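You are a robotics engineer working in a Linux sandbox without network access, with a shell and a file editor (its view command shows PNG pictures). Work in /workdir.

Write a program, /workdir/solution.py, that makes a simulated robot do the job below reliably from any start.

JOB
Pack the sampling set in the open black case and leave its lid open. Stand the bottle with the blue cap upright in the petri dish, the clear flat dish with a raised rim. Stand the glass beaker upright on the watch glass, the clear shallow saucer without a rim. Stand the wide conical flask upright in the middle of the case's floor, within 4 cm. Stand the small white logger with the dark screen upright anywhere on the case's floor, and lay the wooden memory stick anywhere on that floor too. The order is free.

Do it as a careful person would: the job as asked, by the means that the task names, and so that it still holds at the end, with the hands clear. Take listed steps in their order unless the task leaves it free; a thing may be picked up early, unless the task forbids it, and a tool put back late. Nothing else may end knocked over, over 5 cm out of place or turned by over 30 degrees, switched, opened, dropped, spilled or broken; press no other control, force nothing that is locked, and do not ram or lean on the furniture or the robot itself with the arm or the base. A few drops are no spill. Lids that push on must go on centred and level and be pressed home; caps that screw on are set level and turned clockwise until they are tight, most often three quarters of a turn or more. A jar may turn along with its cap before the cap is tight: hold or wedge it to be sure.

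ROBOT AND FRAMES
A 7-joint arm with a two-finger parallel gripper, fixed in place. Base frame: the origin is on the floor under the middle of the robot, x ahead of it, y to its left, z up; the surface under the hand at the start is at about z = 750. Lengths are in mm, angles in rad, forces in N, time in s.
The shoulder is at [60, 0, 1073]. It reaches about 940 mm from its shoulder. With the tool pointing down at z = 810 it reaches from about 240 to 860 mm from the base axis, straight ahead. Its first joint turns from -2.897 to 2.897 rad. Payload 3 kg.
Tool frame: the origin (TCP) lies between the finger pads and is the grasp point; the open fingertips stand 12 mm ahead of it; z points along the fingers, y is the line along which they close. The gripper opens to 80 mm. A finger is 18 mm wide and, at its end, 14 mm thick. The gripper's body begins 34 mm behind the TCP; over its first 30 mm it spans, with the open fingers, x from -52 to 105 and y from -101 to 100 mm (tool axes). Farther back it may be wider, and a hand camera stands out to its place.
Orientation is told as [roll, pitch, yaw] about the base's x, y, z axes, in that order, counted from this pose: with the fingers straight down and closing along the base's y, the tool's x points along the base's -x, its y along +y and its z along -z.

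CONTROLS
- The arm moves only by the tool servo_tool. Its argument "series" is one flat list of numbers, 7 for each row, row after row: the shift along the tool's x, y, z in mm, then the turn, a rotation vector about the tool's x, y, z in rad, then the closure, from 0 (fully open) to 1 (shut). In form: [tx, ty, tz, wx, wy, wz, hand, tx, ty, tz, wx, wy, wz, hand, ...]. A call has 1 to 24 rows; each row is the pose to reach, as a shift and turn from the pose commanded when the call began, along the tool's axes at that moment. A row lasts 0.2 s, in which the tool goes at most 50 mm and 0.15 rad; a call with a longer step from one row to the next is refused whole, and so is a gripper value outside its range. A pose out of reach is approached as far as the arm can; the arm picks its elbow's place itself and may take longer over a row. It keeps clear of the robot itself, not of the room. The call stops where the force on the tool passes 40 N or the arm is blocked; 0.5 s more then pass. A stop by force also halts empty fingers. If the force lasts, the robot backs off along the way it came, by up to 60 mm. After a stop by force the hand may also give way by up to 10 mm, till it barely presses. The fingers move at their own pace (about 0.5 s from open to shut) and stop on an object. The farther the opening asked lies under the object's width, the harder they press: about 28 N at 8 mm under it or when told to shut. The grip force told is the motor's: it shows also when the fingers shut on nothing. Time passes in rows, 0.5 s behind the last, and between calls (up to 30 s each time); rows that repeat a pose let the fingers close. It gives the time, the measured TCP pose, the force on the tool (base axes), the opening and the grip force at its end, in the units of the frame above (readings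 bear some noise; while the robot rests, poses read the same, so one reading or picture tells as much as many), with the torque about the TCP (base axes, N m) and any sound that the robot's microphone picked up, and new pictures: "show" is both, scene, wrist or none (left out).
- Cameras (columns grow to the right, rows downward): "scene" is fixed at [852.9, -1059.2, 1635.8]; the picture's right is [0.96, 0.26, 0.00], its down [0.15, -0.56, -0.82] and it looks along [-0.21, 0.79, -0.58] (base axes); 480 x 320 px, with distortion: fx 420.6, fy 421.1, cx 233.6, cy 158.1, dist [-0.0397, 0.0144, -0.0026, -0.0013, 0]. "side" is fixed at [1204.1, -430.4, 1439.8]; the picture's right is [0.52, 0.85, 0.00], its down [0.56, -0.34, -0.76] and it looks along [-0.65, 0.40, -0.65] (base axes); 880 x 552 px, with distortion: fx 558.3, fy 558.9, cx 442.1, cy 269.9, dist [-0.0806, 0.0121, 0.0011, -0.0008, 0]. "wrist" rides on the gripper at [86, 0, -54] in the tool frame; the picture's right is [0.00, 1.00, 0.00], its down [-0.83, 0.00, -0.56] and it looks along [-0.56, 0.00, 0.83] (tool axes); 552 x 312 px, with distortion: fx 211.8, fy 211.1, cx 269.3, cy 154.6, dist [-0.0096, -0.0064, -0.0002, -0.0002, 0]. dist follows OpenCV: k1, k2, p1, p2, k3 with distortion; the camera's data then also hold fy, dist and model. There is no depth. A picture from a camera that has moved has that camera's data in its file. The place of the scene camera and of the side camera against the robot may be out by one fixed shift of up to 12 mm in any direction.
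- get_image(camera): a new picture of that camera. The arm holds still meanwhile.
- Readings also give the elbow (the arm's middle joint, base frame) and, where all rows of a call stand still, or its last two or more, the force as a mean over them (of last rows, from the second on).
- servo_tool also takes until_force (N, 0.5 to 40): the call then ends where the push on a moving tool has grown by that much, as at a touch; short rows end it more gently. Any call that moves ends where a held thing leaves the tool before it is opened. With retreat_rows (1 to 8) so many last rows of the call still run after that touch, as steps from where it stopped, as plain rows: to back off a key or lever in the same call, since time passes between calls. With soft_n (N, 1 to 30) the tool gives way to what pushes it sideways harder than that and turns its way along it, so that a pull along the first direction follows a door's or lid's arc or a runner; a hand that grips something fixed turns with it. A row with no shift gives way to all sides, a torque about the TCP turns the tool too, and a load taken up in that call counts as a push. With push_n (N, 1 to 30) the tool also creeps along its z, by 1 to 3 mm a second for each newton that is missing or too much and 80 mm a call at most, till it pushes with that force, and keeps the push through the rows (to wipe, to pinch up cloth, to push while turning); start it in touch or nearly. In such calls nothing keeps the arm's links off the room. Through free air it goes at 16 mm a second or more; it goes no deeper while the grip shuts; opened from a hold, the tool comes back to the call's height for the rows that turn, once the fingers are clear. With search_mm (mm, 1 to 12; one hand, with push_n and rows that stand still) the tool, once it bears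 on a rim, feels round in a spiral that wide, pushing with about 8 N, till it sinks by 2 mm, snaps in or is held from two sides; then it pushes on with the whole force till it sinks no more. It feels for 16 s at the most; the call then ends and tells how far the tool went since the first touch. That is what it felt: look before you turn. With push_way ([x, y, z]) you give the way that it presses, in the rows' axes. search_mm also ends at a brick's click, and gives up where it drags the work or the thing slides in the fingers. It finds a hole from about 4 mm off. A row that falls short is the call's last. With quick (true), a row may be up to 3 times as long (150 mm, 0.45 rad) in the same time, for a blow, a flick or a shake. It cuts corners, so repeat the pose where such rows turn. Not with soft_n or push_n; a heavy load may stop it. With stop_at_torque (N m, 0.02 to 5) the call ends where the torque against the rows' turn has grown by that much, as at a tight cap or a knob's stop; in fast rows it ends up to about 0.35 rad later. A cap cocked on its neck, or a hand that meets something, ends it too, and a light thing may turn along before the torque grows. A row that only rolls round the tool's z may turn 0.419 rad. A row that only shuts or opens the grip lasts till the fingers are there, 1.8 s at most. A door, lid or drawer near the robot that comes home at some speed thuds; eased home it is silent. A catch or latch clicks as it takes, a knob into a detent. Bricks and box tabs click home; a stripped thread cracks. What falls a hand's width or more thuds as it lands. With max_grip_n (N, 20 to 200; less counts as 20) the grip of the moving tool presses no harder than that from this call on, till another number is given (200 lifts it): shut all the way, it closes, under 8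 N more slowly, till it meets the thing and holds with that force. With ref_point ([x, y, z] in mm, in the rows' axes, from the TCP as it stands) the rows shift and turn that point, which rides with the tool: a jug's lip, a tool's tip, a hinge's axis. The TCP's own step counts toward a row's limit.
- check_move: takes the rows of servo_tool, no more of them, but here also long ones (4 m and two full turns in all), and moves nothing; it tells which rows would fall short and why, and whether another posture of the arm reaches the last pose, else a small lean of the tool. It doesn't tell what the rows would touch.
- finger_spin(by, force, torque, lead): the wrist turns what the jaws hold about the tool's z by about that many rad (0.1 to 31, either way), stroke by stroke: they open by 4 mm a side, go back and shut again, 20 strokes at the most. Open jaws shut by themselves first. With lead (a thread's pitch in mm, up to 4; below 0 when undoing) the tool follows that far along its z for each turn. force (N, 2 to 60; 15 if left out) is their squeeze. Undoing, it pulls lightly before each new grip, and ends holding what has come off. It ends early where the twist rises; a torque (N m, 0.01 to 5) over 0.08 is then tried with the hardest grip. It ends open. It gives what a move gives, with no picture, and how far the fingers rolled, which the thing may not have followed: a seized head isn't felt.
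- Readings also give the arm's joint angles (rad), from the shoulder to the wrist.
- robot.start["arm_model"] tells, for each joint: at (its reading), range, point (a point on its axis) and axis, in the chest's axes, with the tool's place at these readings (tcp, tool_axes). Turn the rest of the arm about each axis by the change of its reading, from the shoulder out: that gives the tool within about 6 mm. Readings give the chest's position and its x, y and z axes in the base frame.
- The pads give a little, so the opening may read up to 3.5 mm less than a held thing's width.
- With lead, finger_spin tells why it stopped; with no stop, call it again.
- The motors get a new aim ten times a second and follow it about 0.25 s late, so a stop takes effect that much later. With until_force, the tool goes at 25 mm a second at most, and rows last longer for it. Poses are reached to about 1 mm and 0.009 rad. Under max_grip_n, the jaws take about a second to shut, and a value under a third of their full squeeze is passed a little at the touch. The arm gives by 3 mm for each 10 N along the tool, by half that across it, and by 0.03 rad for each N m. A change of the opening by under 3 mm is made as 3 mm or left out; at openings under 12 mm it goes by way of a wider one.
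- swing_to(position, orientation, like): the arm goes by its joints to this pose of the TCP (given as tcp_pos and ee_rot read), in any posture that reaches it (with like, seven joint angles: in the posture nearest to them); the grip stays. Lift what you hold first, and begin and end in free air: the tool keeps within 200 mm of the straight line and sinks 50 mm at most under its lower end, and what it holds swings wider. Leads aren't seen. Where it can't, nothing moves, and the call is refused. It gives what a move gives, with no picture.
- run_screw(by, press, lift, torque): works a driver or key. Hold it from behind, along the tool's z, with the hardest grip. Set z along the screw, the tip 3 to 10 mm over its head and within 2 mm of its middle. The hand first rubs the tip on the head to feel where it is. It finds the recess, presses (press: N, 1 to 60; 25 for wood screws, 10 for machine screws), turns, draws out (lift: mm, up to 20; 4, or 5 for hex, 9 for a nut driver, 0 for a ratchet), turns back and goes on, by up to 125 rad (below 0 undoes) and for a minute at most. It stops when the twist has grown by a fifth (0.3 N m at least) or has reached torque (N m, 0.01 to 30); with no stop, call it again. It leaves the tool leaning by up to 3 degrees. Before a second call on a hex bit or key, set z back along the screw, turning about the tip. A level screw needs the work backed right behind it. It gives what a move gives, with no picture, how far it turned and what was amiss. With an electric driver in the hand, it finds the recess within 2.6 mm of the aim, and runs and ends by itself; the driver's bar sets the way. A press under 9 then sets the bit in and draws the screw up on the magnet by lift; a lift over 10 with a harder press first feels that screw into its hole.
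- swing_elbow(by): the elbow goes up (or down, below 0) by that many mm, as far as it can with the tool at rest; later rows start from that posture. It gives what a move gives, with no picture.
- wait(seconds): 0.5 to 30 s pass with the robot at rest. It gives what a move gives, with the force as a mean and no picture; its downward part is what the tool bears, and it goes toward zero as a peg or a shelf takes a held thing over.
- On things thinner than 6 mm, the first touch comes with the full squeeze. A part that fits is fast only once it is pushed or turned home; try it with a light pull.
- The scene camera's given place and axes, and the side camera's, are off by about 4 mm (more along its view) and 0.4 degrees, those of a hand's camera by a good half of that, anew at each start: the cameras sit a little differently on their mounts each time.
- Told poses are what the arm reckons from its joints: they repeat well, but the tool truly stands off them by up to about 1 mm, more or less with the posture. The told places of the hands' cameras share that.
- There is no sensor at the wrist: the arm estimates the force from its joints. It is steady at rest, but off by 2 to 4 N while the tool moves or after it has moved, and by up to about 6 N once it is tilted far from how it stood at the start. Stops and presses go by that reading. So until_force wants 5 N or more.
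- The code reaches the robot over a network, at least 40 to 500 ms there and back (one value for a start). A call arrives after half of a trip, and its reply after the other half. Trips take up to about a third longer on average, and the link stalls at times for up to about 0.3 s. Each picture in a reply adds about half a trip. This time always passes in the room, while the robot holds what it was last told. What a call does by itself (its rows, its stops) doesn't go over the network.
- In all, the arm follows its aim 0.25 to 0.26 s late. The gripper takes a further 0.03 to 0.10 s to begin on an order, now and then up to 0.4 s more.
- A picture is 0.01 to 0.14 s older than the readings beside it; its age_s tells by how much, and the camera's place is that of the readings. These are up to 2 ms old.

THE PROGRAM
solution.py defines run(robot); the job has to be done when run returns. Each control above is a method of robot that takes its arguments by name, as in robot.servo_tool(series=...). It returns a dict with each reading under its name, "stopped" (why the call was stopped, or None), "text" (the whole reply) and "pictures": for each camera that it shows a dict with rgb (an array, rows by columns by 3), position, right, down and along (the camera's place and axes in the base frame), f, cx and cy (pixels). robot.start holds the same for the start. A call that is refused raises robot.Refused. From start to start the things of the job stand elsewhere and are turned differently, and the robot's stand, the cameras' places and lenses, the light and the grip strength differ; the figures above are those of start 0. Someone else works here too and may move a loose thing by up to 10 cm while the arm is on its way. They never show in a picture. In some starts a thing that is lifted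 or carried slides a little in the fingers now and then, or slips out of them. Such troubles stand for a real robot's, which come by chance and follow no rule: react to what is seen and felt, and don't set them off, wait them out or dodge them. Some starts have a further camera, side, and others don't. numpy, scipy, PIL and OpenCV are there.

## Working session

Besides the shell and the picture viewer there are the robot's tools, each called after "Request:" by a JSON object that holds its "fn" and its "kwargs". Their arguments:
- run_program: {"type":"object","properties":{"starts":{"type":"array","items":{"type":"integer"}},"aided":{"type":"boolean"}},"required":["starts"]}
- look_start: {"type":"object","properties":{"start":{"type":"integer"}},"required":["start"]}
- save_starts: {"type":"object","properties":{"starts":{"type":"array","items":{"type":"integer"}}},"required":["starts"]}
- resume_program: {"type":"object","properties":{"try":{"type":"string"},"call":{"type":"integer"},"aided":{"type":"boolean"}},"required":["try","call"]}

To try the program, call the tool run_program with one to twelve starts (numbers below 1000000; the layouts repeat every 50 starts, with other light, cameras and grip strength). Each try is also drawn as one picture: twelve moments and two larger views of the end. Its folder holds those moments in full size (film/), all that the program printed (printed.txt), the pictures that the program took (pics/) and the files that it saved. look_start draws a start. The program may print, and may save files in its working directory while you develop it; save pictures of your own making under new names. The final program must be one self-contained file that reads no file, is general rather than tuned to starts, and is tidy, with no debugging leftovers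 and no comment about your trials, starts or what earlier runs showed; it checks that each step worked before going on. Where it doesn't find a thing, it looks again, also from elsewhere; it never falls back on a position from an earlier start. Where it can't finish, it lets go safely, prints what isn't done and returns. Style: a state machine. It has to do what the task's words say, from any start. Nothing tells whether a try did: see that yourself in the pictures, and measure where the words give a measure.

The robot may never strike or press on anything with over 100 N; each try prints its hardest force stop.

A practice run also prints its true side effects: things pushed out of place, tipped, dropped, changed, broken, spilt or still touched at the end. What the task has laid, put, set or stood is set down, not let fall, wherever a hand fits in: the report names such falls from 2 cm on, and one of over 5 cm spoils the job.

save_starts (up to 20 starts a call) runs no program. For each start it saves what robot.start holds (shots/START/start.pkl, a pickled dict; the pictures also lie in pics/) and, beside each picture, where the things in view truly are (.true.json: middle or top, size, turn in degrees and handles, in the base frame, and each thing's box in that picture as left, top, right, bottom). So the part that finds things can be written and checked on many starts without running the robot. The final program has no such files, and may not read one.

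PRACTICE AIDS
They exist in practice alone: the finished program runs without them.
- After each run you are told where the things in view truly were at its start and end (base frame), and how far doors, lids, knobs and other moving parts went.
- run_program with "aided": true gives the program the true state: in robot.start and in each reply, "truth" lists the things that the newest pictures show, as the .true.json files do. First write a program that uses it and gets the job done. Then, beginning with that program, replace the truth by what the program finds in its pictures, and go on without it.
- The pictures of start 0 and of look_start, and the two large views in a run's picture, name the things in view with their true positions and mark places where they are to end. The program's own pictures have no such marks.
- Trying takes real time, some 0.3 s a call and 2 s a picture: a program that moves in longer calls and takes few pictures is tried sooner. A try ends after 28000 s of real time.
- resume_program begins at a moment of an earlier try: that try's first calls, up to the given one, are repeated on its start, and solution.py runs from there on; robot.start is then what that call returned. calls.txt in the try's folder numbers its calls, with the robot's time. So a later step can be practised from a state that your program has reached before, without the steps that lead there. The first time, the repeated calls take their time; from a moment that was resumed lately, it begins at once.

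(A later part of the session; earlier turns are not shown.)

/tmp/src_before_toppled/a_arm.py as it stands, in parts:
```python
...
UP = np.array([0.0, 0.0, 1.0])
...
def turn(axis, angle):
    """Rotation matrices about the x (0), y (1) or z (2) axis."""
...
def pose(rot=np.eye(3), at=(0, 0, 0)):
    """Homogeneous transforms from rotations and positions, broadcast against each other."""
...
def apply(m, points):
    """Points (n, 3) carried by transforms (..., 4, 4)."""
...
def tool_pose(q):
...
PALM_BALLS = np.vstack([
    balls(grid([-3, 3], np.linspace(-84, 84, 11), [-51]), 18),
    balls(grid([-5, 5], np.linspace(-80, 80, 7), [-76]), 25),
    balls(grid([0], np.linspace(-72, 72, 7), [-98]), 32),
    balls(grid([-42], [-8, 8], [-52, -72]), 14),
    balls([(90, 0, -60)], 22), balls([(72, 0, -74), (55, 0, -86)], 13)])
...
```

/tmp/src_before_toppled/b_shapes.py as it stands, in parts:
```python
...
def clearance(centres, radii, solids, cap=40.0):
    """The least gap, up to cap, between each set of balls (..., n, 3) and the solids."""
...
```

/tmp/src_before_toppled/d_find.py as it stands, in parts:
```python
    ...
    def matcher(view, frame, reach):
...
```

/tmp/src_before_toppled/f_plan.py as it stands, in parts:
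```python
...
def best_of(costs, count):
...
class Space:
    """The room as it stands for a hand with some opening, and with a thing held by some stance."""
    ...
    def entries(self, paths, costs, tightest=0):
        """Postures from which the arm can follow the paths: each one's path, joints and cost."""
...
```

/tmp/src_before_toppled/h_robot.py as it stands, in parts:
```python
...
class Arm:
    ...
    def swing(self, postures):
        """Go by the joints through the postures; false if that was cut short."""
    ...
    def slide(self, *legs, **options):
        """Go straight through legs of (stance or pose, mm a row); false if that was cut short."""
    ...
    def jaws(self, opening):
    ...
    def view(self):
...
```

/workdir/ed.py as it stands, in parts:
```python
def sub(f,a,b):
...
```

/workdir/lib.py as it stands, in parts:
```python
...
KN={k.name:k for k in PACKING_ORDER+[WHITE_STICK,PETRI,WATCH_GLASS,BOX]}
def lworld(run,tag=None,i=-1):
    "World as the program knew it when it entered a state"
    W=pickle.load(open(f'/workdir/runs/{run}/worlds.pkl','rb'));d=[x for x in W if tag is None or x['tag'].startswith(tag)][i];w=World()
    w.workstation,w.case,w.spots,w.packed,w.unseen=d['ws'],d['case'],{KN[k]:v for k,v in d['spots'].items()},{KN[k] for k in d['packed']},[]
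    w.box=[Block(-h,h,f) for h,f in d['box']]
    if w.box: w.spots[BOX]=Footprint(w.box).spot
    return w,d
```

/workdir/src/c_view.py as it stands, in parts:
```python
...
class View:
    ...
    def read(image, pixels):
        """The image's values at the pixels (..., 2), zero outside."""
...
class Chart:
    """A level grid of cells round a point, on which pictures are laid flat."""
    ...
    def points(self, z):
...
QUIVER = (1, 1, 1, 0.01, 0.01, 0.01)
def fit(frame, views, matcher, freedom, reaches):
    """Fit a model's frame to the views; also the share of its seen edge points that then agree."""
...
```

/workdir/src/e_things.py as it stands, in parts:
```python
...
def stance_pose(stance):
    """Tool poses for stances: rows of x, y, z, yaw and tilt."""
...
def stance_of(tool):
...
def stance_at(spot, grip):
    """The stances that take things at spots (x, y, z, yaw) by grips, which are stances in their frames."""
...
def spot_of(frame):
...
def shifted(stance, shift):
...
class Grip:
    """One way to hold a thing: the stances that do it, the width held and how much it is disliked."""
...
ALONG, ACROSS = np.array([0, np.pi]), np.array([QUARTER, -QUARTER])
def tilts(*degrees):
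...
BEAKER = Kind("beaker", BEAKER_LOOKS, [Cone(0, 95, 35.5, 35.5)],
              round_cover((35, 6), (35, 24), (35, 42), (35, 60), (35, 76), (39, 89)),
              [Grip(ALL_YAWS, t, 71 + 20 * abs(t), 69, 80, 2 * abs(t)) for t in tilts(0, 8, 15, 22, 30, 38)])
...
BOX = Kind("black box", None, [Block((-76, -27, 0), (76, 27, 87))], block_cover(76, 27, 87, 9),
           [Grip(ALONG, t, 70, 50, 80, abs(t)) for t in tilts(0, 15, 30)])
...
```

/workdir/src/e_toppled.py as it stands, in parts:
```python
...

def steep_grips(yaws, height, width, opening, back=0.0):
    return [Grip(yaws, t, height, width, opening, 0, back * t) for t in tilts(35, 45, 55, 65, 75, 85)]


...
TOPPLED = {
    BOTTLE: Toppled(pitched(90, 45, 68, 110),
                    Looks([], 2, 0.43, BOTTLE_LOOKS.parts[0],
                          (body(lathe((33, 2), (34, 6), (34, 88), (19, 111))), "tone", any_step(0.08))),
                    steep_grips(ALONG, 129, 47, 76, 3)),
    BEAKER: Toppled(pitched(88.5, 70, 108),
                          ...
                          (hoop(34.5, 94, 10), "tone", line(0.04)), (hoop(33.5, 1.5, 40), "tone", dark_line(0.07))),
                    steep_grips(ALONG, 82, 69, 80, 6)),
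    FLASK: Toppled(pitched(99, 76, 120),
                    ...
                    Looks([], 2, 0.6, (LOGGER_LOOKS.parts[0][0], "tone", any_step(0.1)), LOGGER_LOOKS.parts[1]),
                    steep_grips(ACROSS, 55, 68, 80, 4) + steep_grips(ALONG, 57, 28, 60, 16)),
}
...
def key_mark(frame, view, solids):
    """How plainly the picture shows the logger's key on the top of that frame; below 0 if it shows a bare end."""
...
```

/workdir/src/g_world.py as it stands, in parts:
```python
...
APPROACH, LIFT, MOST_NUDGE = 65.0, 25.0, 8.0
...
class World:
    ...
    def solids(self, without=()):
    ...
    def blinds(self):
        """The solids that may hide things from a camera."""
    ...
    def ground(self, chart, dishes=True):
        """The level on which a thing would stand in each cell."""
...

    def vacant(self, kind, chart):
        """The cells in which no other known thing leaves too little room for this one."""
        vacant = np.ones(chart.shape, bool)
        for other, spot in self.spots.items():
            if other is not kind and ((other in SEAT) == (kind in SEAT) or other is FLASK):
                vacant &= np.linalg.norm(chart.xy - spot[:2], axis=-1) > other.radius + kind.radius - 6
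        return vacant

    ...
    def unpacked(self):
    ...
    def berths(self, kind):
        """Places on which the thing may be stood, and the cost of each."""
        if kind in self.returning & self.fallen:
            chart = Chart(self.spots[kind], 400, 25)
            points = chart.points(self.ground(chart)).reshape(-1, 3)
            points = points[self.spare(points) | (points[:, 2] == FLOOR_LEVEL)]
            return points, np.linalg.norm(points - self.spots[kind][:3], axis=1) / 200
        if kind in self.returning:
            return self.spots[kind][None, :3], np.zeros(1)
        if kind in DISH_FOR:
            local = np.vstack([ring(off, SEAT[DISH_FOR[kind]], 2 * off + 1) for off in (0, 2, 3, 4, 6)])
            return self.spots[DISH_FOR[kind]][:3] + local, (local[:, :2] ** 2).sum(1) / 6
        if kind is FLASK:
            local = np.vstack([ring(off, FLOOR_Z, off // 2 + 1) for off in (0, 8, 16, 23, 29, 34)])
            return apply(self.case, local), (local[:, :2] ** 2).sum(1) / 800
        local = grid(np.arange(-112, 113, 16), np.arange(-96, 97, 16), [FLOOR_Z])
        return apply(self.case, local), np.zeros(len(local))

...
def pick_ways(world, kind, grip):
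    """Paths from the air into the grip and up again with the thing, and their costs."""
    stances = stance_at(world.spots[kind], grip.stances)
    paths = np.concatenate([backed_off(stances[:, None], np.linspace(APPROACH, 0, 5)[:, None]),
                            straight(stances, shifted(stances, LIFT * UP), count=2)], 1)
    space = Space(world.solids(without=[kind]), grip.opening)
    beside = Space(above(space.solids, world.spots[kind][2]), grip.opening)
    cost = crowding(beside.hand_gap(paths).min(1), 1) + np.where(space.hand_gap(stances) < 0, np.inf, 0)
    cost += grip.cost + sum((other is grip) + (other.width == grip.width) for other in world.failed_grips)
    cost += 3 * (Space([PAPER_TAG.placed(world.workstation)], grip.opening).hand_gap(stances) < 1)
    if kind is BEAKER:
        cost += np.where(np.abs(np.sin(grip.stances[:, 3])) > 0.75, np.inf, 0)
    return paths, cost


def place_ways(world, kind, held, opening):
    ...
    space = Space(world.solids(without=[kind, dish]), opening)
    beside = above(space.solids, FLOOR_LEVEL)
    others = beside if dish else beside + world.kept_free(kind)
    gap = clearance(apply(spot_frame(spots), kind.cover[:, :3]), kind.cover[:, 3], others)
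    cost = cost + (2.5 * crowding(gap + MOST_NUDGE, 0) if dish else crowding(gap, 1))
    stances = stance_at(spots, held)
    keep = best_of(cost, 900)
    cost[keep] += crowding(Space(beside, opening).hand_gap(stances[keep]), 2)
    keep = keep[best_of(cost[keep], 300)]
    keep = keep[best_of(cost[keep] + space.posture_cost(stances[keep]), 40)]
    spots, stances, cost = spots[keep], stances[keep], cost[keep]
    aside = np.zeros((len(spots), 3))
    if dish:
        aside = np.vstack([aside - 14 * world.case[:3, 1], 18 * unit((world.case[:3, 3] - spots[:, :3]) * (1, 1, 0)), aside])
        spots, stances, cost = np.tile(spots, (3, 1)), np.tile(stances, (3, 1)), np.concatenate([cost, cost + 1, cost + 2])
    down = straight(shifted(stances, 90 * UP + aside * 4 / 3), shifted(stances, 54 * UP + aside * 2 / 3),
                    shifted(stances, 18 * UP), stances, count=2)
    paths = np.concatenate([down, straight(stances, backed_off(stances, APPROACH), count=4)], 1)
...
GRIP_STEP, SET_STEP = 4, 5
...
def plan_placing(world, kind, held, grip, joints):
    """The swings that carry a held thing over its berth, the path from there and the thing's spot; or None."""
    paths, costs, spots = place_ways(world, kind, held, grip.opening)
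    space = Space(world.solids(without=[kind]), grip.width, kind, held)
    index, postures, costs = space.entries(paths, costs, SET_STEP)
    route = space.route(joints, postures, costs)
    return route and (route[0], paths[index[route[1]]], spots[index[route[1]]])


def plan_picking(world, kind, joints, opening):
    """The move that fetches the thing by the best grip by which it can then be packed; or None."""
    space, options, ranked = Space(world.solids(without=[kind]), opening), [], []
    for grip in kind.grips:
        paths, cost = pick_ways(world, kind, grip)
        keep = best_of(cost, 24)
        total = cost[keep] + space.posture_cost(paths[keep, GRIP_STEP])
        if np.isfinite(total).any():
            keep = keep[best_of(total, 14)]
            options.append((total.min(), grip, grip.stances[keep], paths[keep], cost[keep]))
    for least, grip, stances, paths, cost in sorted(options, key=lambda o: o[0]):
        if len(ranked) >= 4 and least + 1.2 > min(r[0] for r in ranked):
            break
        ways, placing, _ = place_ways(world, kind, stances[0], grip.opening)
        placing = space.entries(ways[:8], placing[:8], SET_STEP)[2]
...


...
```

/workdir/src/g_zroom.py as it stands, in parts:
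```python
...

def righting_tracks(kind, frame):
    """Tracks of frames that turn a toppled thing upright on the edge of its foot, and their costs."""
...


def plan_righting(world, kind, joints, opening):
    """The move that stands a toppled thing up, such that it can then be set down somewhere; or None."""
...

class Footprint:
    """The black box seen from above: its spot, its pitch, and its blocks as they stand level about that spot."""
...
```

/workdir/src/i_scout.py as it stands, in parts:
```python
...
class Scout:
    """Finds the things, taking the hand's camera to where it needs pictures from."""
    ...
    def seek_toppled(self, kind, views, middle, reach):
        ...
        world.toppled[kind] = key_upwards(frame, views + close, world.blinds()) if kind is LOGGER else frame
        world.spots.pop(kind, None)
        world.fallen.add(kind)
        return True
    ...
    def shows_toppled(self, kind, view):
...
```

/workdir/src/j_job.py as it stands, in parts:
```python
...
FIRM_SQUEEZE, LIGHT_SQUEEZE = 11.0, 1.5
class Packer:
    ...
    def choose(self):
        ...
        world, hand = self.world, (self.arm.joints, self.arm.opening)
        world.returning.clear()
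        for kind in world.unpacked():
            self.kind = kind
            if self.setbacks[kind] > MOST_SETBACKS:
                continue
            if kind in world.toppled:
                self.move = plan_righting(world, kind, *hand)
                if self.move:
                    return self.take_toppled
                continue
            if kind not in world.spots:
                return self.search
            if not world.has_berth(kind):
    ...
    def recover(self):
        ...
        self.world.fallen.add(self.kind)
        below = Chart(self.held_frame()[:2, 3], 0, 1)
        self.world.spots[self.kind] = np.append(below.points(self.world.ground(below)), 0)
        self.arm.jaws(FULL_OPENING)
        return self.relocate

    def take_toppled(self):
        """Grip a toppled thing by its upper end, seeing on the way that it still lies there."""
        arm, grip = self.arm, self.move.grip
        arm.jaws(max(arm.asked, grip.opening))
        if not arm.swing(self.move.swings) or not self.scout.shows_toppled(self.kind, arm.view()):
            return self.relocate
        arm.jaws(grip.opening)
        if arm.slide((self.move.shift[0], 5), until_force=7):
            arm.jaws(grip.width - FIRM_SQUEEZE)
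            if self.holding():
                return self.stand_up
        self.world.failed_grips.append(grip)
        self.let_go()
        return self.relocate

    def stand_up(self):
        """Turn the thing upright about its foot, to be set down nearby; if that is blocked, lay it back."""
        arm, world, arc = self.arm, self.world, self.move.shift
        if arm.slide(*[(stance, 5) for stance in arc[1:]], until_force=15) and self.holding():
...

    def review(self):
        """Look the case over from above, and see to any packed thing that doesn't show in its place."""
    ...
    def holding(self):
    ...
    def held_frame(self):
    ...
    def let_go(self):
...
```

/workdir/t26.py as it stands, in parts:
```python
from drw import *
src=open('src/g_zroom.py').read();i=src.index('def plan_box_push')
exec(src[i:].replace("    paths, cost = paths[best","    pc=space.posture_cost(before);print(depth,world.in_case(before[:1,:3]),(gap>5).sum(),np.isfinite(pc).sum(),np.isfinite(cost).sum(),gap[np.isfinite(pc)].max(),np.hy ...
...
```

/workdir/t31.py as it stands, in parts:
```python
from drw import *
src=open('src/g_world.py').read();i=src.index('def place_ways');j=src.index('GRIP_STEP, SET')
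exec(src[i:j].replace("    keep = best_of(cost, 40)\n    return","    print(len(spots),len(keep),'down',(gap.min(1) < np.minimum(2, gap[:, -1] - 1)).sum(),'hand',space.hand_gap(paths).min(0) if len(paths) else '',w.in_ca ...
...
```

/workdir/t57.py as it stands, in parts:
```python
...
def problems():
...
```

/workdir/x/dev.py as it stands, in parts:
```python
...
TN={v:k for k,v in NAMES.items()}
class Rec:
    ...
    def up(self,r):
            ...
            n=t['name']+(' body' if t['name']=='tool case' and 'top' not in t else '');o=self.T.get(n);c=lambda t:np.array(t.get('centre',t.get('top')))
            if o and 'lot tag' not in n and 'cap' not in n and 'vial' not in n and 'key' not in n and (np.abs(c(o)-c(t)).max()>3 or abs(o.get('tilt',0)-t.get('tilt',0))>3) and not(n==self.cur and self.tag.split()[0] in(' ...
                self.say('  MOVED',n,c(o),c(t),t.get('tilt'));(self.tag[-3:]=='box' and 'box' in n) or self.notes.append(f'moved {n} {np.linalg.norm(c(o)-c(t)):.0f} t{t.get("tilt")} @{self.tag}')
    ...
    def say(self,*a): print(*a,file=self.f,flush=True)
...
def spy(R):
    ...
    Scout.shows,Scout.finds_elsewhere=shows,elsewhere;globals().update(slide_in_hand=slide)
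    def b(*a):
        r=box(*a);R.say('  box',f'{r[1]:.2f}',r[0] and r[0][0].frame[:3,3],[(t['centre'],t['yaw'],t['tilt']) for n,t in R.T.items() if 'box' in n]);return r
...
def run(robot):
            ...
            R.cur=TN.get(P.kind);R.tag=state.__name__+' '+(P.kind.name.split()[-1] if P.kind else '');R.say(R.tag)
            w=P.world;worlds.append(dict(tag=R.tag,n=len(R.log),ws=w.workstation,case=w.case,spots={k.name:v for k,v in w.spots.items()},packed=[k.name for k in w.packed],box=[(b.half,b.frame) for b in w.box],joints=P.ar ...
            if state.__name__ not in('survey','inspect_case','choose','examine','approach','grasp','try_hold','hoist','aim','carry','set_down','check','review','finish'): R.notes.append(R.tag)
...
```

```bash
cd /workdir && cp -r src bak/src_arc && python - <<'EOF'
from ed import sub
z='src/g_zroom.py';s=open(z).read()
s=s[:s.index('def righting_tracks')]+s[s.index('class Footprint:'):];open(z,'w').write(s)
j='src/j_job.py';s=open(j).read()
s=s[:s.index('    def take_toppled')]+s[s.index('    def review(self):'):];open(j,'w').write(s)
sub(j,'''            if kind in world.toppled:
                self.move = plan_righting(world, kind, *hand)
                if self.move:
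                    return self.take_toppled
                continue
''','''            if kind in world.toppled:
                world.returning.add(kind)
                self.move = plan_picking(world, kind, *hand)
                if self.move:
                    return self.take_toppled
                continue
''')
sub(j,'''        if kind in world.toppled:
            world.spots[kind] = spot_of(world.toppled.pop(kind))
''','''        world.toppled.pop(kind, None)
''')
sub(j,'''    def review(self):''','''    def take_toppled(self):
        """Lift a toppled thing with a firm grip, so that it can be turned upright and stood on a free spot."""
        arm, world, grip = self.arm, self.world, self.move.grip
        arm.jaws(max(arm.asked, grip.opening))
        if not arm.swing(self.move.swings) or not self.scout.shows_toppled(self.kind, arm.view()):
            return self.relocate
        arm.jaws(grip.opening)
        stance = world.stances(self.kind, self.move.held)
        if arm.slide((stance, 5), until_force=7):
            arm.jaws(grip.width - FIRM_SQUEEZE)
            if self.holding() and arm.slide((shifted(stance, LIFT * UP), 8)) and self.holding():
                del world.toppled[self.kind]
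                return self.hoist
        world.failed_grips.append(grip)
        self.let_go()
        return self.relocate

    def review(self):''')
sub('src/i_scout.py','''        world.spots.pop(kind, None)
        world.fallen.add(kind)''','''        world.spots[kind] = np.append(middle[:2], (ground[0, 0], 0))
        world.fallen.add(kind)''')
sub('src/i_scout.py','''        world.spots[kind] = np.append(middle[:2], (ground[0, 0], 0))
''','''        world.spots[kind] = world.below(middle)
''')
sub(j,'''        below = Chart(self.held_frame()[:2, 3], 0, 1)
        self.world.spots[self.kind] = np.append(below.points(self.world.ground(below)), 0)
''','''        self.world.spots[self.kind] = self.world.below(self.held_frame()[:3, 3])
''')
g='src/g_world.py'
sub(g,'''    def vacant(self''','''    def below(self, point):
        """The spot on the ground under the point."""
        chart = Chart(point, 0, 1)
        return np.append(chart.points(self.ground(chart)), 0)

    def stances(self, kind, grips):
        """The stances that take the thing, as it stands or lies, by grips in its own frame."""
        return stance_of(self.toppled[kind] @ stance_pose(grips)) if kind in self.toppled else stance_at(self.spots[kind], grips)

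    def vacant(self''')
sub(g,'''    stances = stance_at(world.spots[kind], grip.stances)
    paths = np.concatenate([backed_off''','''    stances = world.stances(kind, grip.stances)
    paths = np.concatenate([backed_off''')
sub(g,'''    if kind is BEAKER:
        cost += np.where(np.abs(np.sin(grip.stances[:, 3])) > 0.75, np.inf, 0)
''','''    if kind is BEAKER:
        cost += np.where(np.abs(np.sin(grip.stances[:, 3])) > 0.75, np.inf, 0)
    if kind in world.toppled:
        cost += np.where(np.abs(world.toppled[kind] @ stance_pose(grip.stances))[:, 2, 1] > 0.3, np.inf, 0)
''')
sub(g,'''    for grip in kind.grips:
        paths, cost = pick_ways(world, kind, grip)
        keep = best_of(cost, 24)''','''    for grip in TOPPLED[kind].grips if kind in world.toppled else kind.grips:
        paths, cost = pick_ways(world, kind, grip)
        keep = best_of(cost, 24)''')
sub(g,'''            chart = Chart(self.spots[kind], 400, 25)
''','''            chart = Chart(apply(self.workstation, [(130, -400, 0)])[0], 540, 60)
''')
sub(g,'''            return points, np.linalg.norm(points - self.spots[kind][:3], axis=1) / 200
''','''            return points, np.abs(np.hypot(points[:, 0], points[:, 1]) - 600) / 400
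''')
sub(g,'''    keep = keep[best_of(cost[keep], 300)]
''','''    keep = keep[best_of(cost[keep], 900 if kind in world.returning else 300)]
''')
sub(g,'''    space = Space(world.solids(without=[kind]), grip.width, kind, held)
    index, postures, costs = space.entries(paths, costs, SET_STEP)
''','''    space = Space(world.solids(without=[kind]), grip.width, kind, held)
    if tool_pose(joints)[2, :3] @ space.upright < 0.9:
        space.upright = None
    index, postures, costs = space.entries(paths, costs, SET_STEP)
''')
t='src/e_toppled.py'
sub(t,'''def steep_grips(yaws, height, width, opening, back=0.0):
    return [Grip(yaws, t, height, width, opening, 0, back * t) for t in tilts(35, 45, 55, 65, 75, 85)]
''','''def steep_grips(yaws, height, width, opening, back, least=35, cost=0.0):
    return [Grip(yaws, t, height, width, opening, cost, back * t) for t in tilts(*range(least, 90, 10))]
''')
sub(t,'steep_grips(ALONG, 129, 47, 76, 3))','steep_grips(ALONG, 84, 69, 80, 5.5, 75) + steep_grips(ALONG, 129, 47, 76, 3, cost=4))')
sub(t,'steep_grips(ALONG, 82, 69, 80, 6)','steep_grips(ALONG, 84, 69, 80, 6)')
sub(t,'steep_grips(ACROSS, 55, 68, 80, 4)','steep_grips(ACROSS, 55, 68, 80, 5)')
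EOF
cat > t58.py <<'EOF'
from t57 import *
if sys.argv[1]=='0':
  for k,T in TOPPLED.items(): print(k.name,[round(float(clearance(apply(stance_pose(g.stances[:1]), PALM_BALLS[:, :3]), PALM_BALLS[:, 3], k.solids)[0])) for g in T.grips])
for run,kind,w,d in list(problems())[int(sys.argv[1])::2]:
    f=w.toppled[kind];w.spots[kind]=w.below(apply(f,[kind.height/2*UP])[0]);w.returning.add(kind);t0=time.time();m=plan_picking(w,kind,d['joints'],80)
    print(run,kind.name,m and (m.grip.width,round(np.degrees(w.stances(kind,m.held)[4])),round(np.degrees(m.held[4]))),f'{time.time()-t0:.0f}s',flush=True)
EOF
(timeout 570 python t58.py 0 > /tmp/a.txt 2>&1 &) ; timeout 570 python t58.py 1; sleep 20; cat /tmp/a.txt
```

```text
027_start13 beaker (69, -1, 85) 1s
027_start14 bottle (69, -5, 85) 1s
027_start15 logger None 0s
027_start19 bottle (69, -15, 75) 2s
027_start23 beaker (69, -4, 85) 1s
027_start3 logger None 0s
027_start4 logger None 0s
027_start8 logger (68, -15, 75) 1s
027_start8 bottle (69, 35, 75) 2s
027_start9 logger (68, -5, 85) 1s
024_start226 bottle None 0s
bottle [2, -2, -2, 2, 12, 11, 9, 9, 9, 11, 11, 9, 9, 9, 11, 7]
beaker [6, 3, 2, 3, 6, 11, 11, 6, 3, 2, 3, 6]
flask [13, 15, 12, 9, 8, 8, 8, 8, 9, 12, 15, 18]
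logger [26, 23, 19, 14, 10, 8, 8, 10, 14, 19, 23, 26, 22, 18, 13, 10, 9, 7, 7, 9, 10, 13, 18, 22]
027_start10 flask (35, 53, -45) 1s
027_start14 logger (28, -12, 75) 2s
027_start14 flask (35, 11, -65) 1s
027_start15 beaker (69, -3, 85) 1s
027_start23 logger (68, -15, 75) 1s
027_start23 flask (35, 34, -65) 1s
027_start3 flask (35, 34, -65) 1s
027_start4 bottle (69, -15, 75) 2s
027_start8 beaker (69, 34, -55) 2s
027_start8 flask (35, 44, -55) 1s
026_start268 beaker (69, 33, -55) 2s
```

```bash
cd /workdir && python - <<'EOF'
from ed import sub
t='src/e_toppled.py'
sub(t,'steep_grips(ALONG, 84, 69, 80, 5.5, 75)','steep_grips(ALONG, 80, 69, 80, 4.5, 75)')
sub(t,'steep_grips(ALONG, 84, 69, 80, 6)','steep_grips(ALONG, 85, 69, 80, 4.5)')
j='src/j_job.py'
sub(j,'''        world.returning.clear()
        for kind in world.unpacked():
            self.kind = kind
''','''        for kind in world.unpacked():
            self.kind, world.returning = kind, {kind} & set(world.toppled)
''')
sub(j,'''                world.returning.add(kind)
                self.move = plan_picking''','''                self.move = plan_picking''')
d='x/dev.py'
sub(d,'''    def b(*a):''','''    st,ku,sw,skt=search_toppled,key_upwards,Scout.shows_toppled,Scout.seek_toppled
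    def terr(kind,f):
        t=R.T[TN[kind]];return f"e{apply(f,[t['size'][2]/2*UP])[0]-t['centre']} t{np.degrees(np.arccos(f[2,2])):.0f}/{t['tilt']}"
    def st2(kind,*a):
        t0=time.time();f,g=st(kind,*a);R.say('  toppled',kind.name,f'{g:.2f}',terr(kind,f),f'{time.time()-t0:.0f}s');return f,g
    def skt2(self,kind,*a):
        r=skt(self,kind,*a);f=self.world.toppled.get(kind)
        if r: R.say('  seek_toppled',kind.name,'stands' if f is None else terr(kind,f))
        return r
    def ku2(f,V,S):
        r=ku(f,V,S);ff=r@pose(turn(1,np.pi),76*UP);ok=np.linalg.norm(apply(r,[77*UP])[0]-R.T['logger key']['centre'])<30
        R.say('  key',ok,*[np.array([1000*key_mark(x,v,S) for v in V]) for x in (r,ff)]);ok or R.notes.append('KEY WRONG');return r
    def sw2(self,kind,view):
        R.say('  shows_toppled',kind.name,fit(self.world.toppled[kind],[view],TOPPLED[kind].looks.matcher(self.world.blinds()),QUIVER,(5,3))[1]);return sw(self,kind,view)
    Scout.shows_toppled,Scout.seek_toppled=sw2,skt2;globals().update(search_toppled=st2,key_upwards=ku2)
    def b(*a):''')
sub(d,"'try_hold','hoist','aim','shift')","'try_hold','hoist','aim','shift','take_toppled')")
sub(d,"joints=P.arm.joints,","toppled={k.name:v for k,v in w.toppled.items()},joints=P.arm.joints,")
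sub('lib.py',"    if w.box: w.spots[BOX]","    w.toppled={KN[k]:v for k,v in d.get('toppled',{}).items()};w.fallen=set(w.toppled);w.returning=set(w.toppled)\n    if w.box: w.spots[BOX]")
EOF
python build.py x/topple.py x/dev.py
```

```text
(no output)
```

Request:
{"fn": "run_program", "kwargs": {"starts": [3,8,13,14,19,23], "aided": true}}

```text
start 3: the program ran to its end; ended at 364 s after 169 calls; force stops 0; side effects: beaker tipped; beaker was dropped, not set down; picture: runs/028_start3/film.png
truly, at the start (base frame, mm): wooden memory stick middle [728.0, 195.0, 851.0], turned -56.0 degrees; tool case top [544.0, -233.0, 754.0], turned -135.0 degrees; room logger middle [912.0, 29.0, 884.0], turned 9.0 degrees; water bottle middle [344.0, -160.0, 818.0], turned -96.0 degrees; petri dish middle [656.0, -217.0, 761.0], turned -45.0 degrees; lab beaker middle [360.0, -7.0, 797.0], turned 82.0 degrees; watch glass middle [529.0, -345.0, 759.0], turned -45.0 degrees; conical flask middle [302.0, -404.0, 822.0], turned 56.0 degrees; cap middle [344.0, -160.0, 879.0], turned -96.0 degrees; tool case lid middle [642.0, -330.0, 933.0], turned to 100.0 degrees (shut 0.0, open 100.0); tool case middle [544.0, -233.0, 770.0], turned -135.0 degrees; small black box middle [686.0, -307.0, 792.0], turned -135.0 degrees; second alt key middle [603.0, 71.0, 771.0], slid to -0.0 (shut 0.0, open 3.0); sys key middle [620.0, 54.0, 771.0], slid to -0.0 (shut 0.0, open 3.0); menu key middle [637.0, 38.0, 771.0], slid to -0.0 (shut 0.0, open 3.0); second ctrl key middle [654.0, 21.0, 771.0], slid to -0.0 (shut 0.0, open 3.0)
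truly, at the end (base frame, mm): wooden memory stick middle [728.0, 195.0, 851.0], turned -56.0 degrees; tool case top [544.0, -233.0, 754.0], turned -135.0 degrees; room logger middle [294.0, -505.0, 788.0], turned 15.0 degrees; water bottle middle [653.0, -217.0, 826.0], turned 99.0 degrees; petri dish middle [658.0, -218.0, 761.0], turned -45.0 degrees; lab beaker middle [557.0, -290.0, 790.0], turned -138.0 degrees; watch glass middle [529.0, -345.0, 760.0], turned -46.0 degrees; conical flask middle [302.0, -404.0, 822.0], turned 56.0 degrees; cap middle [653.0, -217.0, 886.0], turned 99.0 degrees; tool case lid middle [642.0, -330.0, 933.0], turned to 100.0 degrees (shut 0.0, open 100.0); tool case middle [544.0, -233.0, 770.0], turned -135.0 degrees; small black box middle [686.0, -307.0, 792.0], turned -135.0 degrees; second ctrl key middle [654.0, 21.0, 771.0], slid to -0.0 (shut 0.0, open 3.0); menu key middle [637.0, 38.0, 771.0], slid to -0.0 (shut 0.0, open 3.0); left key middle [675.0, 2.0, 771.0], slid to -0.0 (shut 0.0, open 3.0); sys key middle [620.0, 54.0, 771.0], slid to -0.0 (shut 0.0, open 3.0)
truly, parts that move: tool case lid turns from 0 (shut) to 100 (open) degrees: 100 at the start, 100 to 100 on the way, 100 at the end; second alt key slides from 0 (shut) to 3 (open) mm: -0 at the start, -0 to -0 on the way, -0 at the end; sys key slides from 0 (shut) to 3 (open) mm: -0 at the start, -0 to -0 on the way, -0 at the end; menu key slides from 0 (shut) to 3 (open) mm: -0 at the start, -0 to -0 on the way, -0 at the end; second ctrl key slides from 0 (shut) to 3 (open) mm: -0 at the start, -0 to -0 on the way, -0 at the end; space key slides from 0 (shut) to 3 (open) mm: -0 at the start, -0 to -0 on the way, -0 at the end; alt key slides from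 0 (shut) to 3 (open) mm: -0 at the start, -0 to -0 on the way, -0 at the end; letter b key slides from 0 (shut) to 3 (open) mm: -0 at the start, -0 to -0 on the way, -0 at the end
Not done: wooden memory stick, logger, beaker, flask

start 8: the program ran to its end; ended at 303 s after 170 calls; force stops 0; side effects: logger tipped; flask tipped; logger was dropped, not set down; room logger was let fall 6 cm into its place; picture: runs/028_start8/film.png
truly, at the start (base frame, mm): wooden memory stick middle [374.0, 680.0, 851.0], turned -8.0 degrees; tool case top [600.0, 170.0, 754.0], turned -90.0 degrees; room logger middle [647.0, 623.0, 884.0], turned -17.0 degrees; water bottle middle [399.0, 56.0, 818.0], turned -84.0 degrees; petri dish middle [668.0, 260.0, 761.0], turned 0.0 degrees; lab beaker middle [318.0, 245.0, 797.0], turned -25.0 degrees; watch glass middle [668.0, 80.0, 759.0], turned 0.0 degrees; conical flask middle [354.0, -112.0, 822.0], turned -85.0 degrees; cap middle [399.0, 56.0, 879.0], turned -84.0 degrees; space key middle [355.0, 424.0, 771.0], slid to -0.0 (shut 0.0, open 3.0); second alt key middle [426.0, 426.0, 771.0], slid to -0.0 (shut 0.0, open 3.0); letter n key middle [371.0, 444.0, 771.0], slid to -0.0 (shut 0.0, open 3.0); letter b key middle [352.0, 443.0, 771.0], slid to -0.0 (shut 0.0, open 3.0); letter m key middle [390.0, 444.0, 771.0], slid to -0.0 (shut 0.0, open 3.0); letter v key middle [333.0, 443.0, 771.0], slid to -0.0 (shut 0.0, open 3.0); alt key middle [284.0, 423.0, 771.0], slid to -0.0 (shut 0.0, open 3.0)
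truly, at the end (base frame, mm): wooden memory stick middle [374.0, 680.0, 851.0], turned -7.0 degrees; tool case top [600.0, 170.0, 754.0], turned -90.0 degrees; room logger middle [528.0, 226.0, 768.0], turned 15.0 degrees; water bottle middle [666.0, 258.0, 826.0], turned 112.0 degrees; petri dish middle [668.0, 260.0, 761.0], turned 0.0 degrees; lab beaker middle [670.0, 78.0, 811.0], turned 136.0 degrees; watch glass middle [668.0, 80.0, 759.0], turned 0.0 degrees; conical flask middle [458.0, -15.0, 30.0], turned -18.0 degrees; cap middle [666.0, 258.0, 886.0], turned 112.0 degrees; tool case lid middle [738.0, 170.0, 933.0], turned to 100.0 degrees (shut 0.0, open 100.0); logger key middle [518.0, 263.0, 768.0], slid to -0.0 (shut 0.0, open 2.0); tool case middle [600.0, 170.0, 770.0], turned -90.0 degrees; 10 mm spanner middle [740.0, 224.0, 842.0], turned 92.0 degrees; small black box middle [752.0, 218.0, 792.0], turned -90.0 degrees; black box lid middle [764.0, 218.0, 793.0], turned -90.0 degrees; second ctrl key middle [498.0, 428.0, 771.0], slid to -0.0 (shut 0.0, open 3.0)
truly, parts that move: space key slides from 0 (shut) to 3 (open) mm: -0 at the start, -0 to -0 on the way, -0 at the end; second alt key slides from 0 (shut) to 3 (open) mm: -0 at the start, -0 to -0 on the way, -0 at the end; letter n key slides from 0 (shut) to 3 (open) mm: -0 at the start, -0 to -0 on the way, -0 at the end; letter b key slides from 0 (shut) to 3 (open) mm: -0 at the start, -0 to -0 on the way, -0 at the end; letter m key slides from 0 (shut) to 3 (open) mm: -0 at the start, -0 to -0 on the way, -0 at the end; letter v key slides from 0 (shut) to 3 (open) mm: -0 at the start, -0 to -0 on the way, -0 at the end; alt key slides from 0 (shut) to 3 (open) mm: -0 at the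 start, -0 to -0 on the way, -0 at the end; chromatograph standby key slides from 0 (shut) to 2 (open) mm: -0 at the start, -0 to -0 on the way, -0 at the end
Not done: wooden memory stick, logger, flask

start 13: the program ran to its end; ended at 398 s after 185 calls; force stops 0; side effects: logger tipped; picture: runs/028_start13/film.png
truly, at the start (base frame, mm): wooden memory stick middle [449.0, 728.0, 851.0], turned 13.0 degrees; tool case top [650.0, 220.0, 754.0], turned -90.0 degrees; room logger middle [695.0, 660.0, 884.0], turned -139.0 degrees; water bottle middle [368.0, 128.0, 818.0], turned -28.0 degrees; petri dish middle [718.0, 310.0, 761.0], turned 0.0 degrees; lab beaker middle [412.0, 293.0, 797.0], turned -106.0 degrees; watch glass middle [718.0, 130.0, 759.0], turned 0.0 degrees; conical flask middle [595.0, -80.0, 822.0], turned -37.0 degrees; chromatograph stop key middle [-8.0, 393.0, 1163.0], slid to -0.0 (shut 0.0, open 2.0); shift key middle [286.0, 491.0, 771.0], slid to -0.0 (shut 0.0, open 3.0); ctrl key middle [286.0, 472.0, 771.0], slid to -0.0 (shut 0.0, open 3.0); caps key middle [290.0, 510.0, 771.0], slid to -0.0 (shut 0.0, open 3.0); backslash key middle [307.0, 491.0, 771.0], slid to -0.0 (shut 0.0, open 3.0); fn key middle [310.0, 472.0, 771.0], slid to -0.0 (shut 0.0, open 3.0); tab key middle [288.0, 529.0, 771.0], slid to -0.0 (shut 0.0, open 3.0); letter a key middle [316.0, 510.0, 771.0], slid to -0.0 (shut 0.0, open 3.0)
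truly, at the end (base frame, mm): wooden memory stick middle [449.0, 728.0, 851.0], turned 13.0 degrees; tool case top [650.0, 220.0, 754.0], turned -90.0 degrees; room logger middle [946.0, 717.0, 645.0], turned -141.0 degrees; water bottle middle [714.0, 309.0, 826.0], turned 167.0 degrees; petri dish middle [718.0, 310.0, 761.0], turned 0.0 degrees; lab beaker middle [716.0, 128.0, 811.0], turned 45.0 degrees; watch glass middle [718.0, 130.0, 759.0], turned 0.0 degrees; conical flask middle [644.0, 217.0, 826.0], turned 136.0 degrees; cap middle [714.0, 309.0, 886.0], turned 167.0 degrees; tool case lid middle [788.0, 220.0, 933.0], turned to 100.0 degrees (shut 0.0, open 100.0); tool case middle [650.0, 220.0, 770.0], turned -90.0 degrees; small black box middle [802.0, 268.0, 792.0], turned -90.0 degrees; black box lid middle [814.0, 268.0, 793.0], turned -90.0 degrees; second ctrl key middle [548.0, 478.0, 771.0], slid to -0.0 (shut 0.0, open 3.0); left key middle [576.0, 478.0, 771.0], slid to -0.0 (shut 0.0, open 3.0); menu key middle [524.0, 477.0, 771.0], slid to -0.0 (shut 0.0, open 3.0)
truly, parts that move: chromatograph stop key slides from 0 (shut) to 2 (open) mm: -0 at the start, -0 to -0 on the way, -0 at the end; shift key slides from 0 (shut) to 3 (open) mm: -0 at the start, -0 to -0 on the way, -0 at the end; ctrl key slides from 0 (shut) to 3 (open) mm: -0 at the start, -0 to -0 on the way, -0 at the end; caps key slides from 0 (shut) to 3 (open) mm: -0 at the start, -0 to -0 on the way, -0 at the end; backslash key slides from 0 (shut) to 3 (open) mm: -0 at the start, -0 to -0 on the way, -0 at the end; fn key slides from 0 (shut) to 3 (open) mm: -0 at the start, -0 to -0 on the way, -0 at the end; tab key slides from 0 (shut) to 3 (open) mm: -0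 at the start, -0 to -0 on the way, -0 at the end; letter a key slides from 0 (shut) to 3 (open) mm: -0 at the start, -0 to -0 on the way, -0 at the end
Not done: wooden memory stick, logger

start 14: the program ran to its end; ended at 452 s after 253 calls; force stops 1, the hardest at 40 N; side effects: beaker tipped; picture: runs/028_start14/film.png
truly, at the start (base frame, mm): wooden memory stick middle [451.0, 664.0, 851.0], turned -43.0 degrees; tool case top [693.0, 81.0, 754.0], turned -60.0 degrees; room logger middle [663.0, 660.0, 884.0], turned -95.0 degrees; water bottle middle [382.0, 129.0, 818.0], turned -28.0 degrees; petri dish middle [706.0, 193.0, 761.0], turned 30.0 degrees; lab beaker middle [446.0, 262.0, 797.0], turned 155.0 degrees; watch glass middle [797.0, 38.0, 759.0], turned 30.0 degrees; conical flask middle [389.0, 6.0, 822.0], turned 9.0 degrees; cap middle [382.0, 129.0, 879.0], turned -28.0 degrees
truly, at the end (base frame, mm): wooden memory stick middle [451.0, 664.0, 851.0], turned -42.0 degrees; tool case top [690.0, 79.0, 754.0], turned -60.0 degrees; room logger middle [582.0, 125.0, 792.0], turned -42.0 degrees; water bottle middle [708.0, 191.0, 826.0], turned -86.0 degrees; petri dish middle [707.0, 195.0, 761.0], turned 30.0 degrees; lab beaker middle [644.0, 150.0, 789.0], turned -128.0 degrees; watch glass middle [796.0, 37.0, 759.0], turned 30.0 degrees; conical flask middle [702.0, 67.0, 826.0], turned -47.0 degrees; logger key middle [582.0, 125.0, 831.0], slid to -0.0 (shut 0.0, open 2.0); cap middle [708.0, 191.0, 886.0], turned -86.0 degrees; tool case lid middle [809.0, 149.0, 933.0], turned to 100.0 degrees (shut 0.0, open 100.0); tool case middle [690.0, 79.0, 770.0], turned -60.0 degrees; 10 mm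 spanner middle [778.0, 211.0, 832.0], turned 119.0 degrees; small black box middle [797.0, 271.0, 792.0], turned -85.0 degrees; black box lid middle [813.0, 272.0, 794.0], turned -85.0 degrees; vial cap middle [900.0, 204.0, 782.0], turned 0.0 degrees
truly, parts that move: space key slides from 0 (shut) to 3 (open) mm: -0 at the start, -0 to -0 on the way, -0 at the end; second alt key slides from 0 (shut) to 3 (open) mm: -0 at the start, -0 to -0 on the way, -0 at the end; sys key slides from 0 (shut) to 3 (open) mm: -0 at the start, -0 to -0 on the way, -0 at the end; alt key slides from 0 (shut) to 3 (open) mm: -0 at the start, -0 to -0 on the way, -0 at the end; tool case lid turns from 0 (shut) to 100 (open) degrees: 100 at the start, 99.4 to 100 on the way, 100 at the end; letter n key slides from 0 (shut) to 3 (open) mm: -0 at the start, -0 to -0 on the way, -0 at the end; menu key slides from 0 (shut) to 3 (open) mm: -0 at the start, -0 to -0 on the way, -0 at the end; prt key slides from 0 (shut) to 3 (open) mm: -0 at the start, -0 to -0 on the way, -0 at the end
Not done: wooden memory stick, beaker

start 19: the program ran to its end; ended at 411 s after 247 calls; force stops 0; side effects: logger tipped; picture: runs/028_start19/film.png
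truly, at the start (base frame, mm): wooden memory stick middle [802.0, 209.0, 851.0], turned -23.0 degrees; tool case top [547.0, -379.0, 754.0], turned 45.0 degrees; room logger middle [962.0, 54.0, 884.0], turned 142.0 degrees; water bottle middle [445.0, -78.0, 818.0], turned 136.0 degrees; petri dish middle [436.0, -395.0, 761.0], turned 135.0 degrees; lab beaker middle [542.0, -41.0, 797.0], turned -34.0 degrees; watch glass middle [563.0, -267.0, 759.0], turned 135.0 degrees; conical flask middle [305.0, -462.0, 822.0], turned 60.0 degrees; chromatograph plus key middle [298.0, 329.0, 974.0], slid to -0.0 (shut 0.0, open 2.0); cap middle [445.0, -78.0, 879.0], turned 136.0 degrees; ctrl key middle [536.0, 202.0, 771.0], slid to -0.0 (shut 0.0, open 3.0); fn key middle [553.0, 185.0, 771.0], slid to -0.0 (shut 0.0, open 3.0); shift key middle [549.0, 215.0, 771.0], slid to -0.0 (shut 0.0, open 3.0); backslash key middle [565.0, 201.0, 771.0], slid to -0.0 (shut 0.0, open 3.0); alt key middle [570.0, 169.0, 771.0], slid to -0.0 (shut 0.0, open 3.0); caps key middle [566.0, 226.0, 771.0], slid to -0.0 (shut 0.0, open 3.0)
truly, at the end (base frame, mm): wooden memory stick middle [802.0, 209.0, 851.0], turned -23.0 degrees; tool case top [547.0, -379.0, 754.0], turned 45.0 degrees; room logger middle [828.0, 7.0, 790.0], turned 61.0 degrees; water bottle middle [437.0, -394.0, 826.0], turned 172.0 degrees; petri dish middle [436.0, -395.0, 761.0], turned 135.0 degrees; lab beaker middle [563.0, -265.0, 811.0], turned -89.0 degrees; watch glass middle [563.0, -267.0, 759.0], turned 135.0 degrees; conical flask middle [555.0, -382.0, 826.0], turned 135.0 degrees; cap middle [437.0, -394.0, 886.0], turned 172.0 degrees; tool case lid middle [449.0, -281.0, 933.0],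 turned to 100.0 degrees (shut 0.0, open 100.0); tool case middle [547.0, -379.0, 770.0], turned 45.0 degrees; black box lid middle [775.0, -309.0, 815.0], turned -136.0 degrees; vial cap middle [780.0, -421.0, 782.0], turned -45.0 degrees; small black box middle [763.0, -295.0, 813.0], turned -138.0 degrees; sample vial middle [780.0, -421.0, 768.0], turned -45.0 degrees; vial cap middle [811.0, -452.0, 782.0], turned -45.0 degrees
truly, parts that move: chromatograph plus key slides from 0 (shut) to 2 (open) mm: -0 at the start, -0 to -0 on the way, -0 at the end; ctrl key slides from 0 (shut) to 3 (open) mm: -0 at the start, -0 to -0 on the way, -0 at the end; fn key slides from 0 (shut) to 3 (open) mm: -0 at the start, -0 to -0 on the way, -0 at the end; shift key slides from 0 (shut) to 3 (open) mm: -0 at the start, -0 to -0 on the way, -0 at the end; backslash key slides from 0 (shut) to 3 (open) mm: -0 at the start, -0 to -0 on the way, -0 at the end; alt key slides from 0 (shut) to 3 (open) mm: -0 at the start, -0 to -0 on the way, -0 at the end; caps key slides from 0 (shut) to 3 (open) mm: -0 at the start, -0 to -0 on the way, -0 at the end; tool case lid turns from 0 (shut) to 100 (open) degrees: 100 at the start, 100 to 100 on the way, 100 at the end
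Not done: wooden memory stick, logger

start 23: the program ran to its end; ended at 293 s after 163 calls; force stops 0; side effects: logger tipped; logger was dropped, not set down; room logger was let fall 7 cm into its place; picture: runs/028_start23/film.png
truly, at the start (base frame, mm): wooden memory stick middle [346.0, 650.0, 851.0], turned 137.0 degrees; tool case top [550.0, 220.0, 754.0], turned -90.0 degrees; room logger middle [613.0, 722.0, 884.0], turned -12.0 degrees; water bottle middle [299.0, 219.0, 818.0], turned 58.0 degrees; petri dish middle [618.0, 310.0, 761.0], turned 0.0 degrees; lab beaker middle [257.0, 324.0, 797.0], turned -13.0 degrees; watch glass middle [618.0, 130.0, 759.0], turned 0.0 degrees; conical flask middle [401.0, -44.0, 822.0], turned -89.0 degrees; cap middle [299.0, 219.0, 879.0], turned 58.0 degrees; tool case lid middle [688.0, 220.0, 933.0], turned to 100.0 degrees (shut 0.0, open 100.0); second alt key middle [376.0, 476.0, 771.0], slid to -0.0 (shut 0.0, open 3.0); space key middle [305.0, 474.0, 771.0], slid to -0.0 (shut 0.0, open 3.0); sys key middle [400.0, 476.0, 771.0], slid to -0.0 (shut 0.0, open 3.0); menu key middle [424.0, 477.0, 771.0], slid to -0.0 (shut 0.0, open 3.0); comma key middle [359.0, 495.0, 771.0], slid to -0.0 (shut 0.0, open 3.0); letter m key middle [340.0, 494.0, 771.0], slid to -0.0 (shut 0.0, open 3.0)
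truly, at the end (base frame, mm): wooden memory stick middle [346.0, 650.0, 851.0], turned 137.0 degrees; tool case top [550.0, 220.0, 754.0], turned -90.0 degrees; room logger middle [531.0, 257.0, 768.0], turned 7.0 degrees; water bottle middle [619.0, 308.0, 826.0], turned -137.0 degrees; petri dish middle [618.0, 310.0, 761.0], turned 0.0 degrees; lab beaker middle [620.0, 129.0, 811.0], turned 148.0 degrees; watch glass middle [618.0, 130.0, 759.0], turned 0.0 degrees; conical flask middle [401.0, -44.0, 822.0], turned -89.0 degrees; cap middle [619.0, 308.0, 886.0], turned -137.0 degrees; tool case lid middle [688.0, 220.0, 933.0], turned to 100.0 degrees (shut 0.0, open 100.0); tool case middle [550.0, 220.0, 770.0], turned -90.0 degrees; 10 mm spanner middle [690.0, 274.0, 842.0], turned 92.0 degrees; small black box middle [702.0, 268.0, 792.0], turned -90.0 degrees; black box lid middle [714.0, 268.0, 793.0], turned -90.0 degrees; second ctrl key middle [448.0, 478.0, 771.0], slid to -0.0 (shut 0.0, open 3.0); left key middle [476.0, 478.0, 771.0], slid to -0.0 (shut 0.0, open 3.0)
truly, parts that move: tool case lid turns from 0 (shut) to 100 (open) degrees: 100 at the start, 100 to 100 on the way, 100 at the end; second alt key slides from 0 (shut) to 3 (open) mm: -0 at the start, -0 to -0 on the way, -0 at the end; space key slides from 0 (shut) to 3 (open) mm: -0 at the start, -0 to -0 on the way, -0 at the end; sys key slides from 0 (shut) to 3 (open) mm: -0 at the start, -0 to -0 on the way, -0 at the end; menu key slides from 0 (shut) to 3 (open) mm: -0 at the start, -0 to -0 on the way, -0 at the end; comma key slides from 0 (shut) to 3 (open) mm: -0 at the start, -0 to -0 on the way, -0 at the end; letter m key slides from 0 (shut) to 3 (open) mm: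 -0 at the start, -0 to -0 on the way, -0 at the end; pad dot key slides from 0 (shut) to 3 (open) mm: -0 at the start, -0 to -0 on the way, -0 at the end
Not done: wooden memory stick, logger, flask
```

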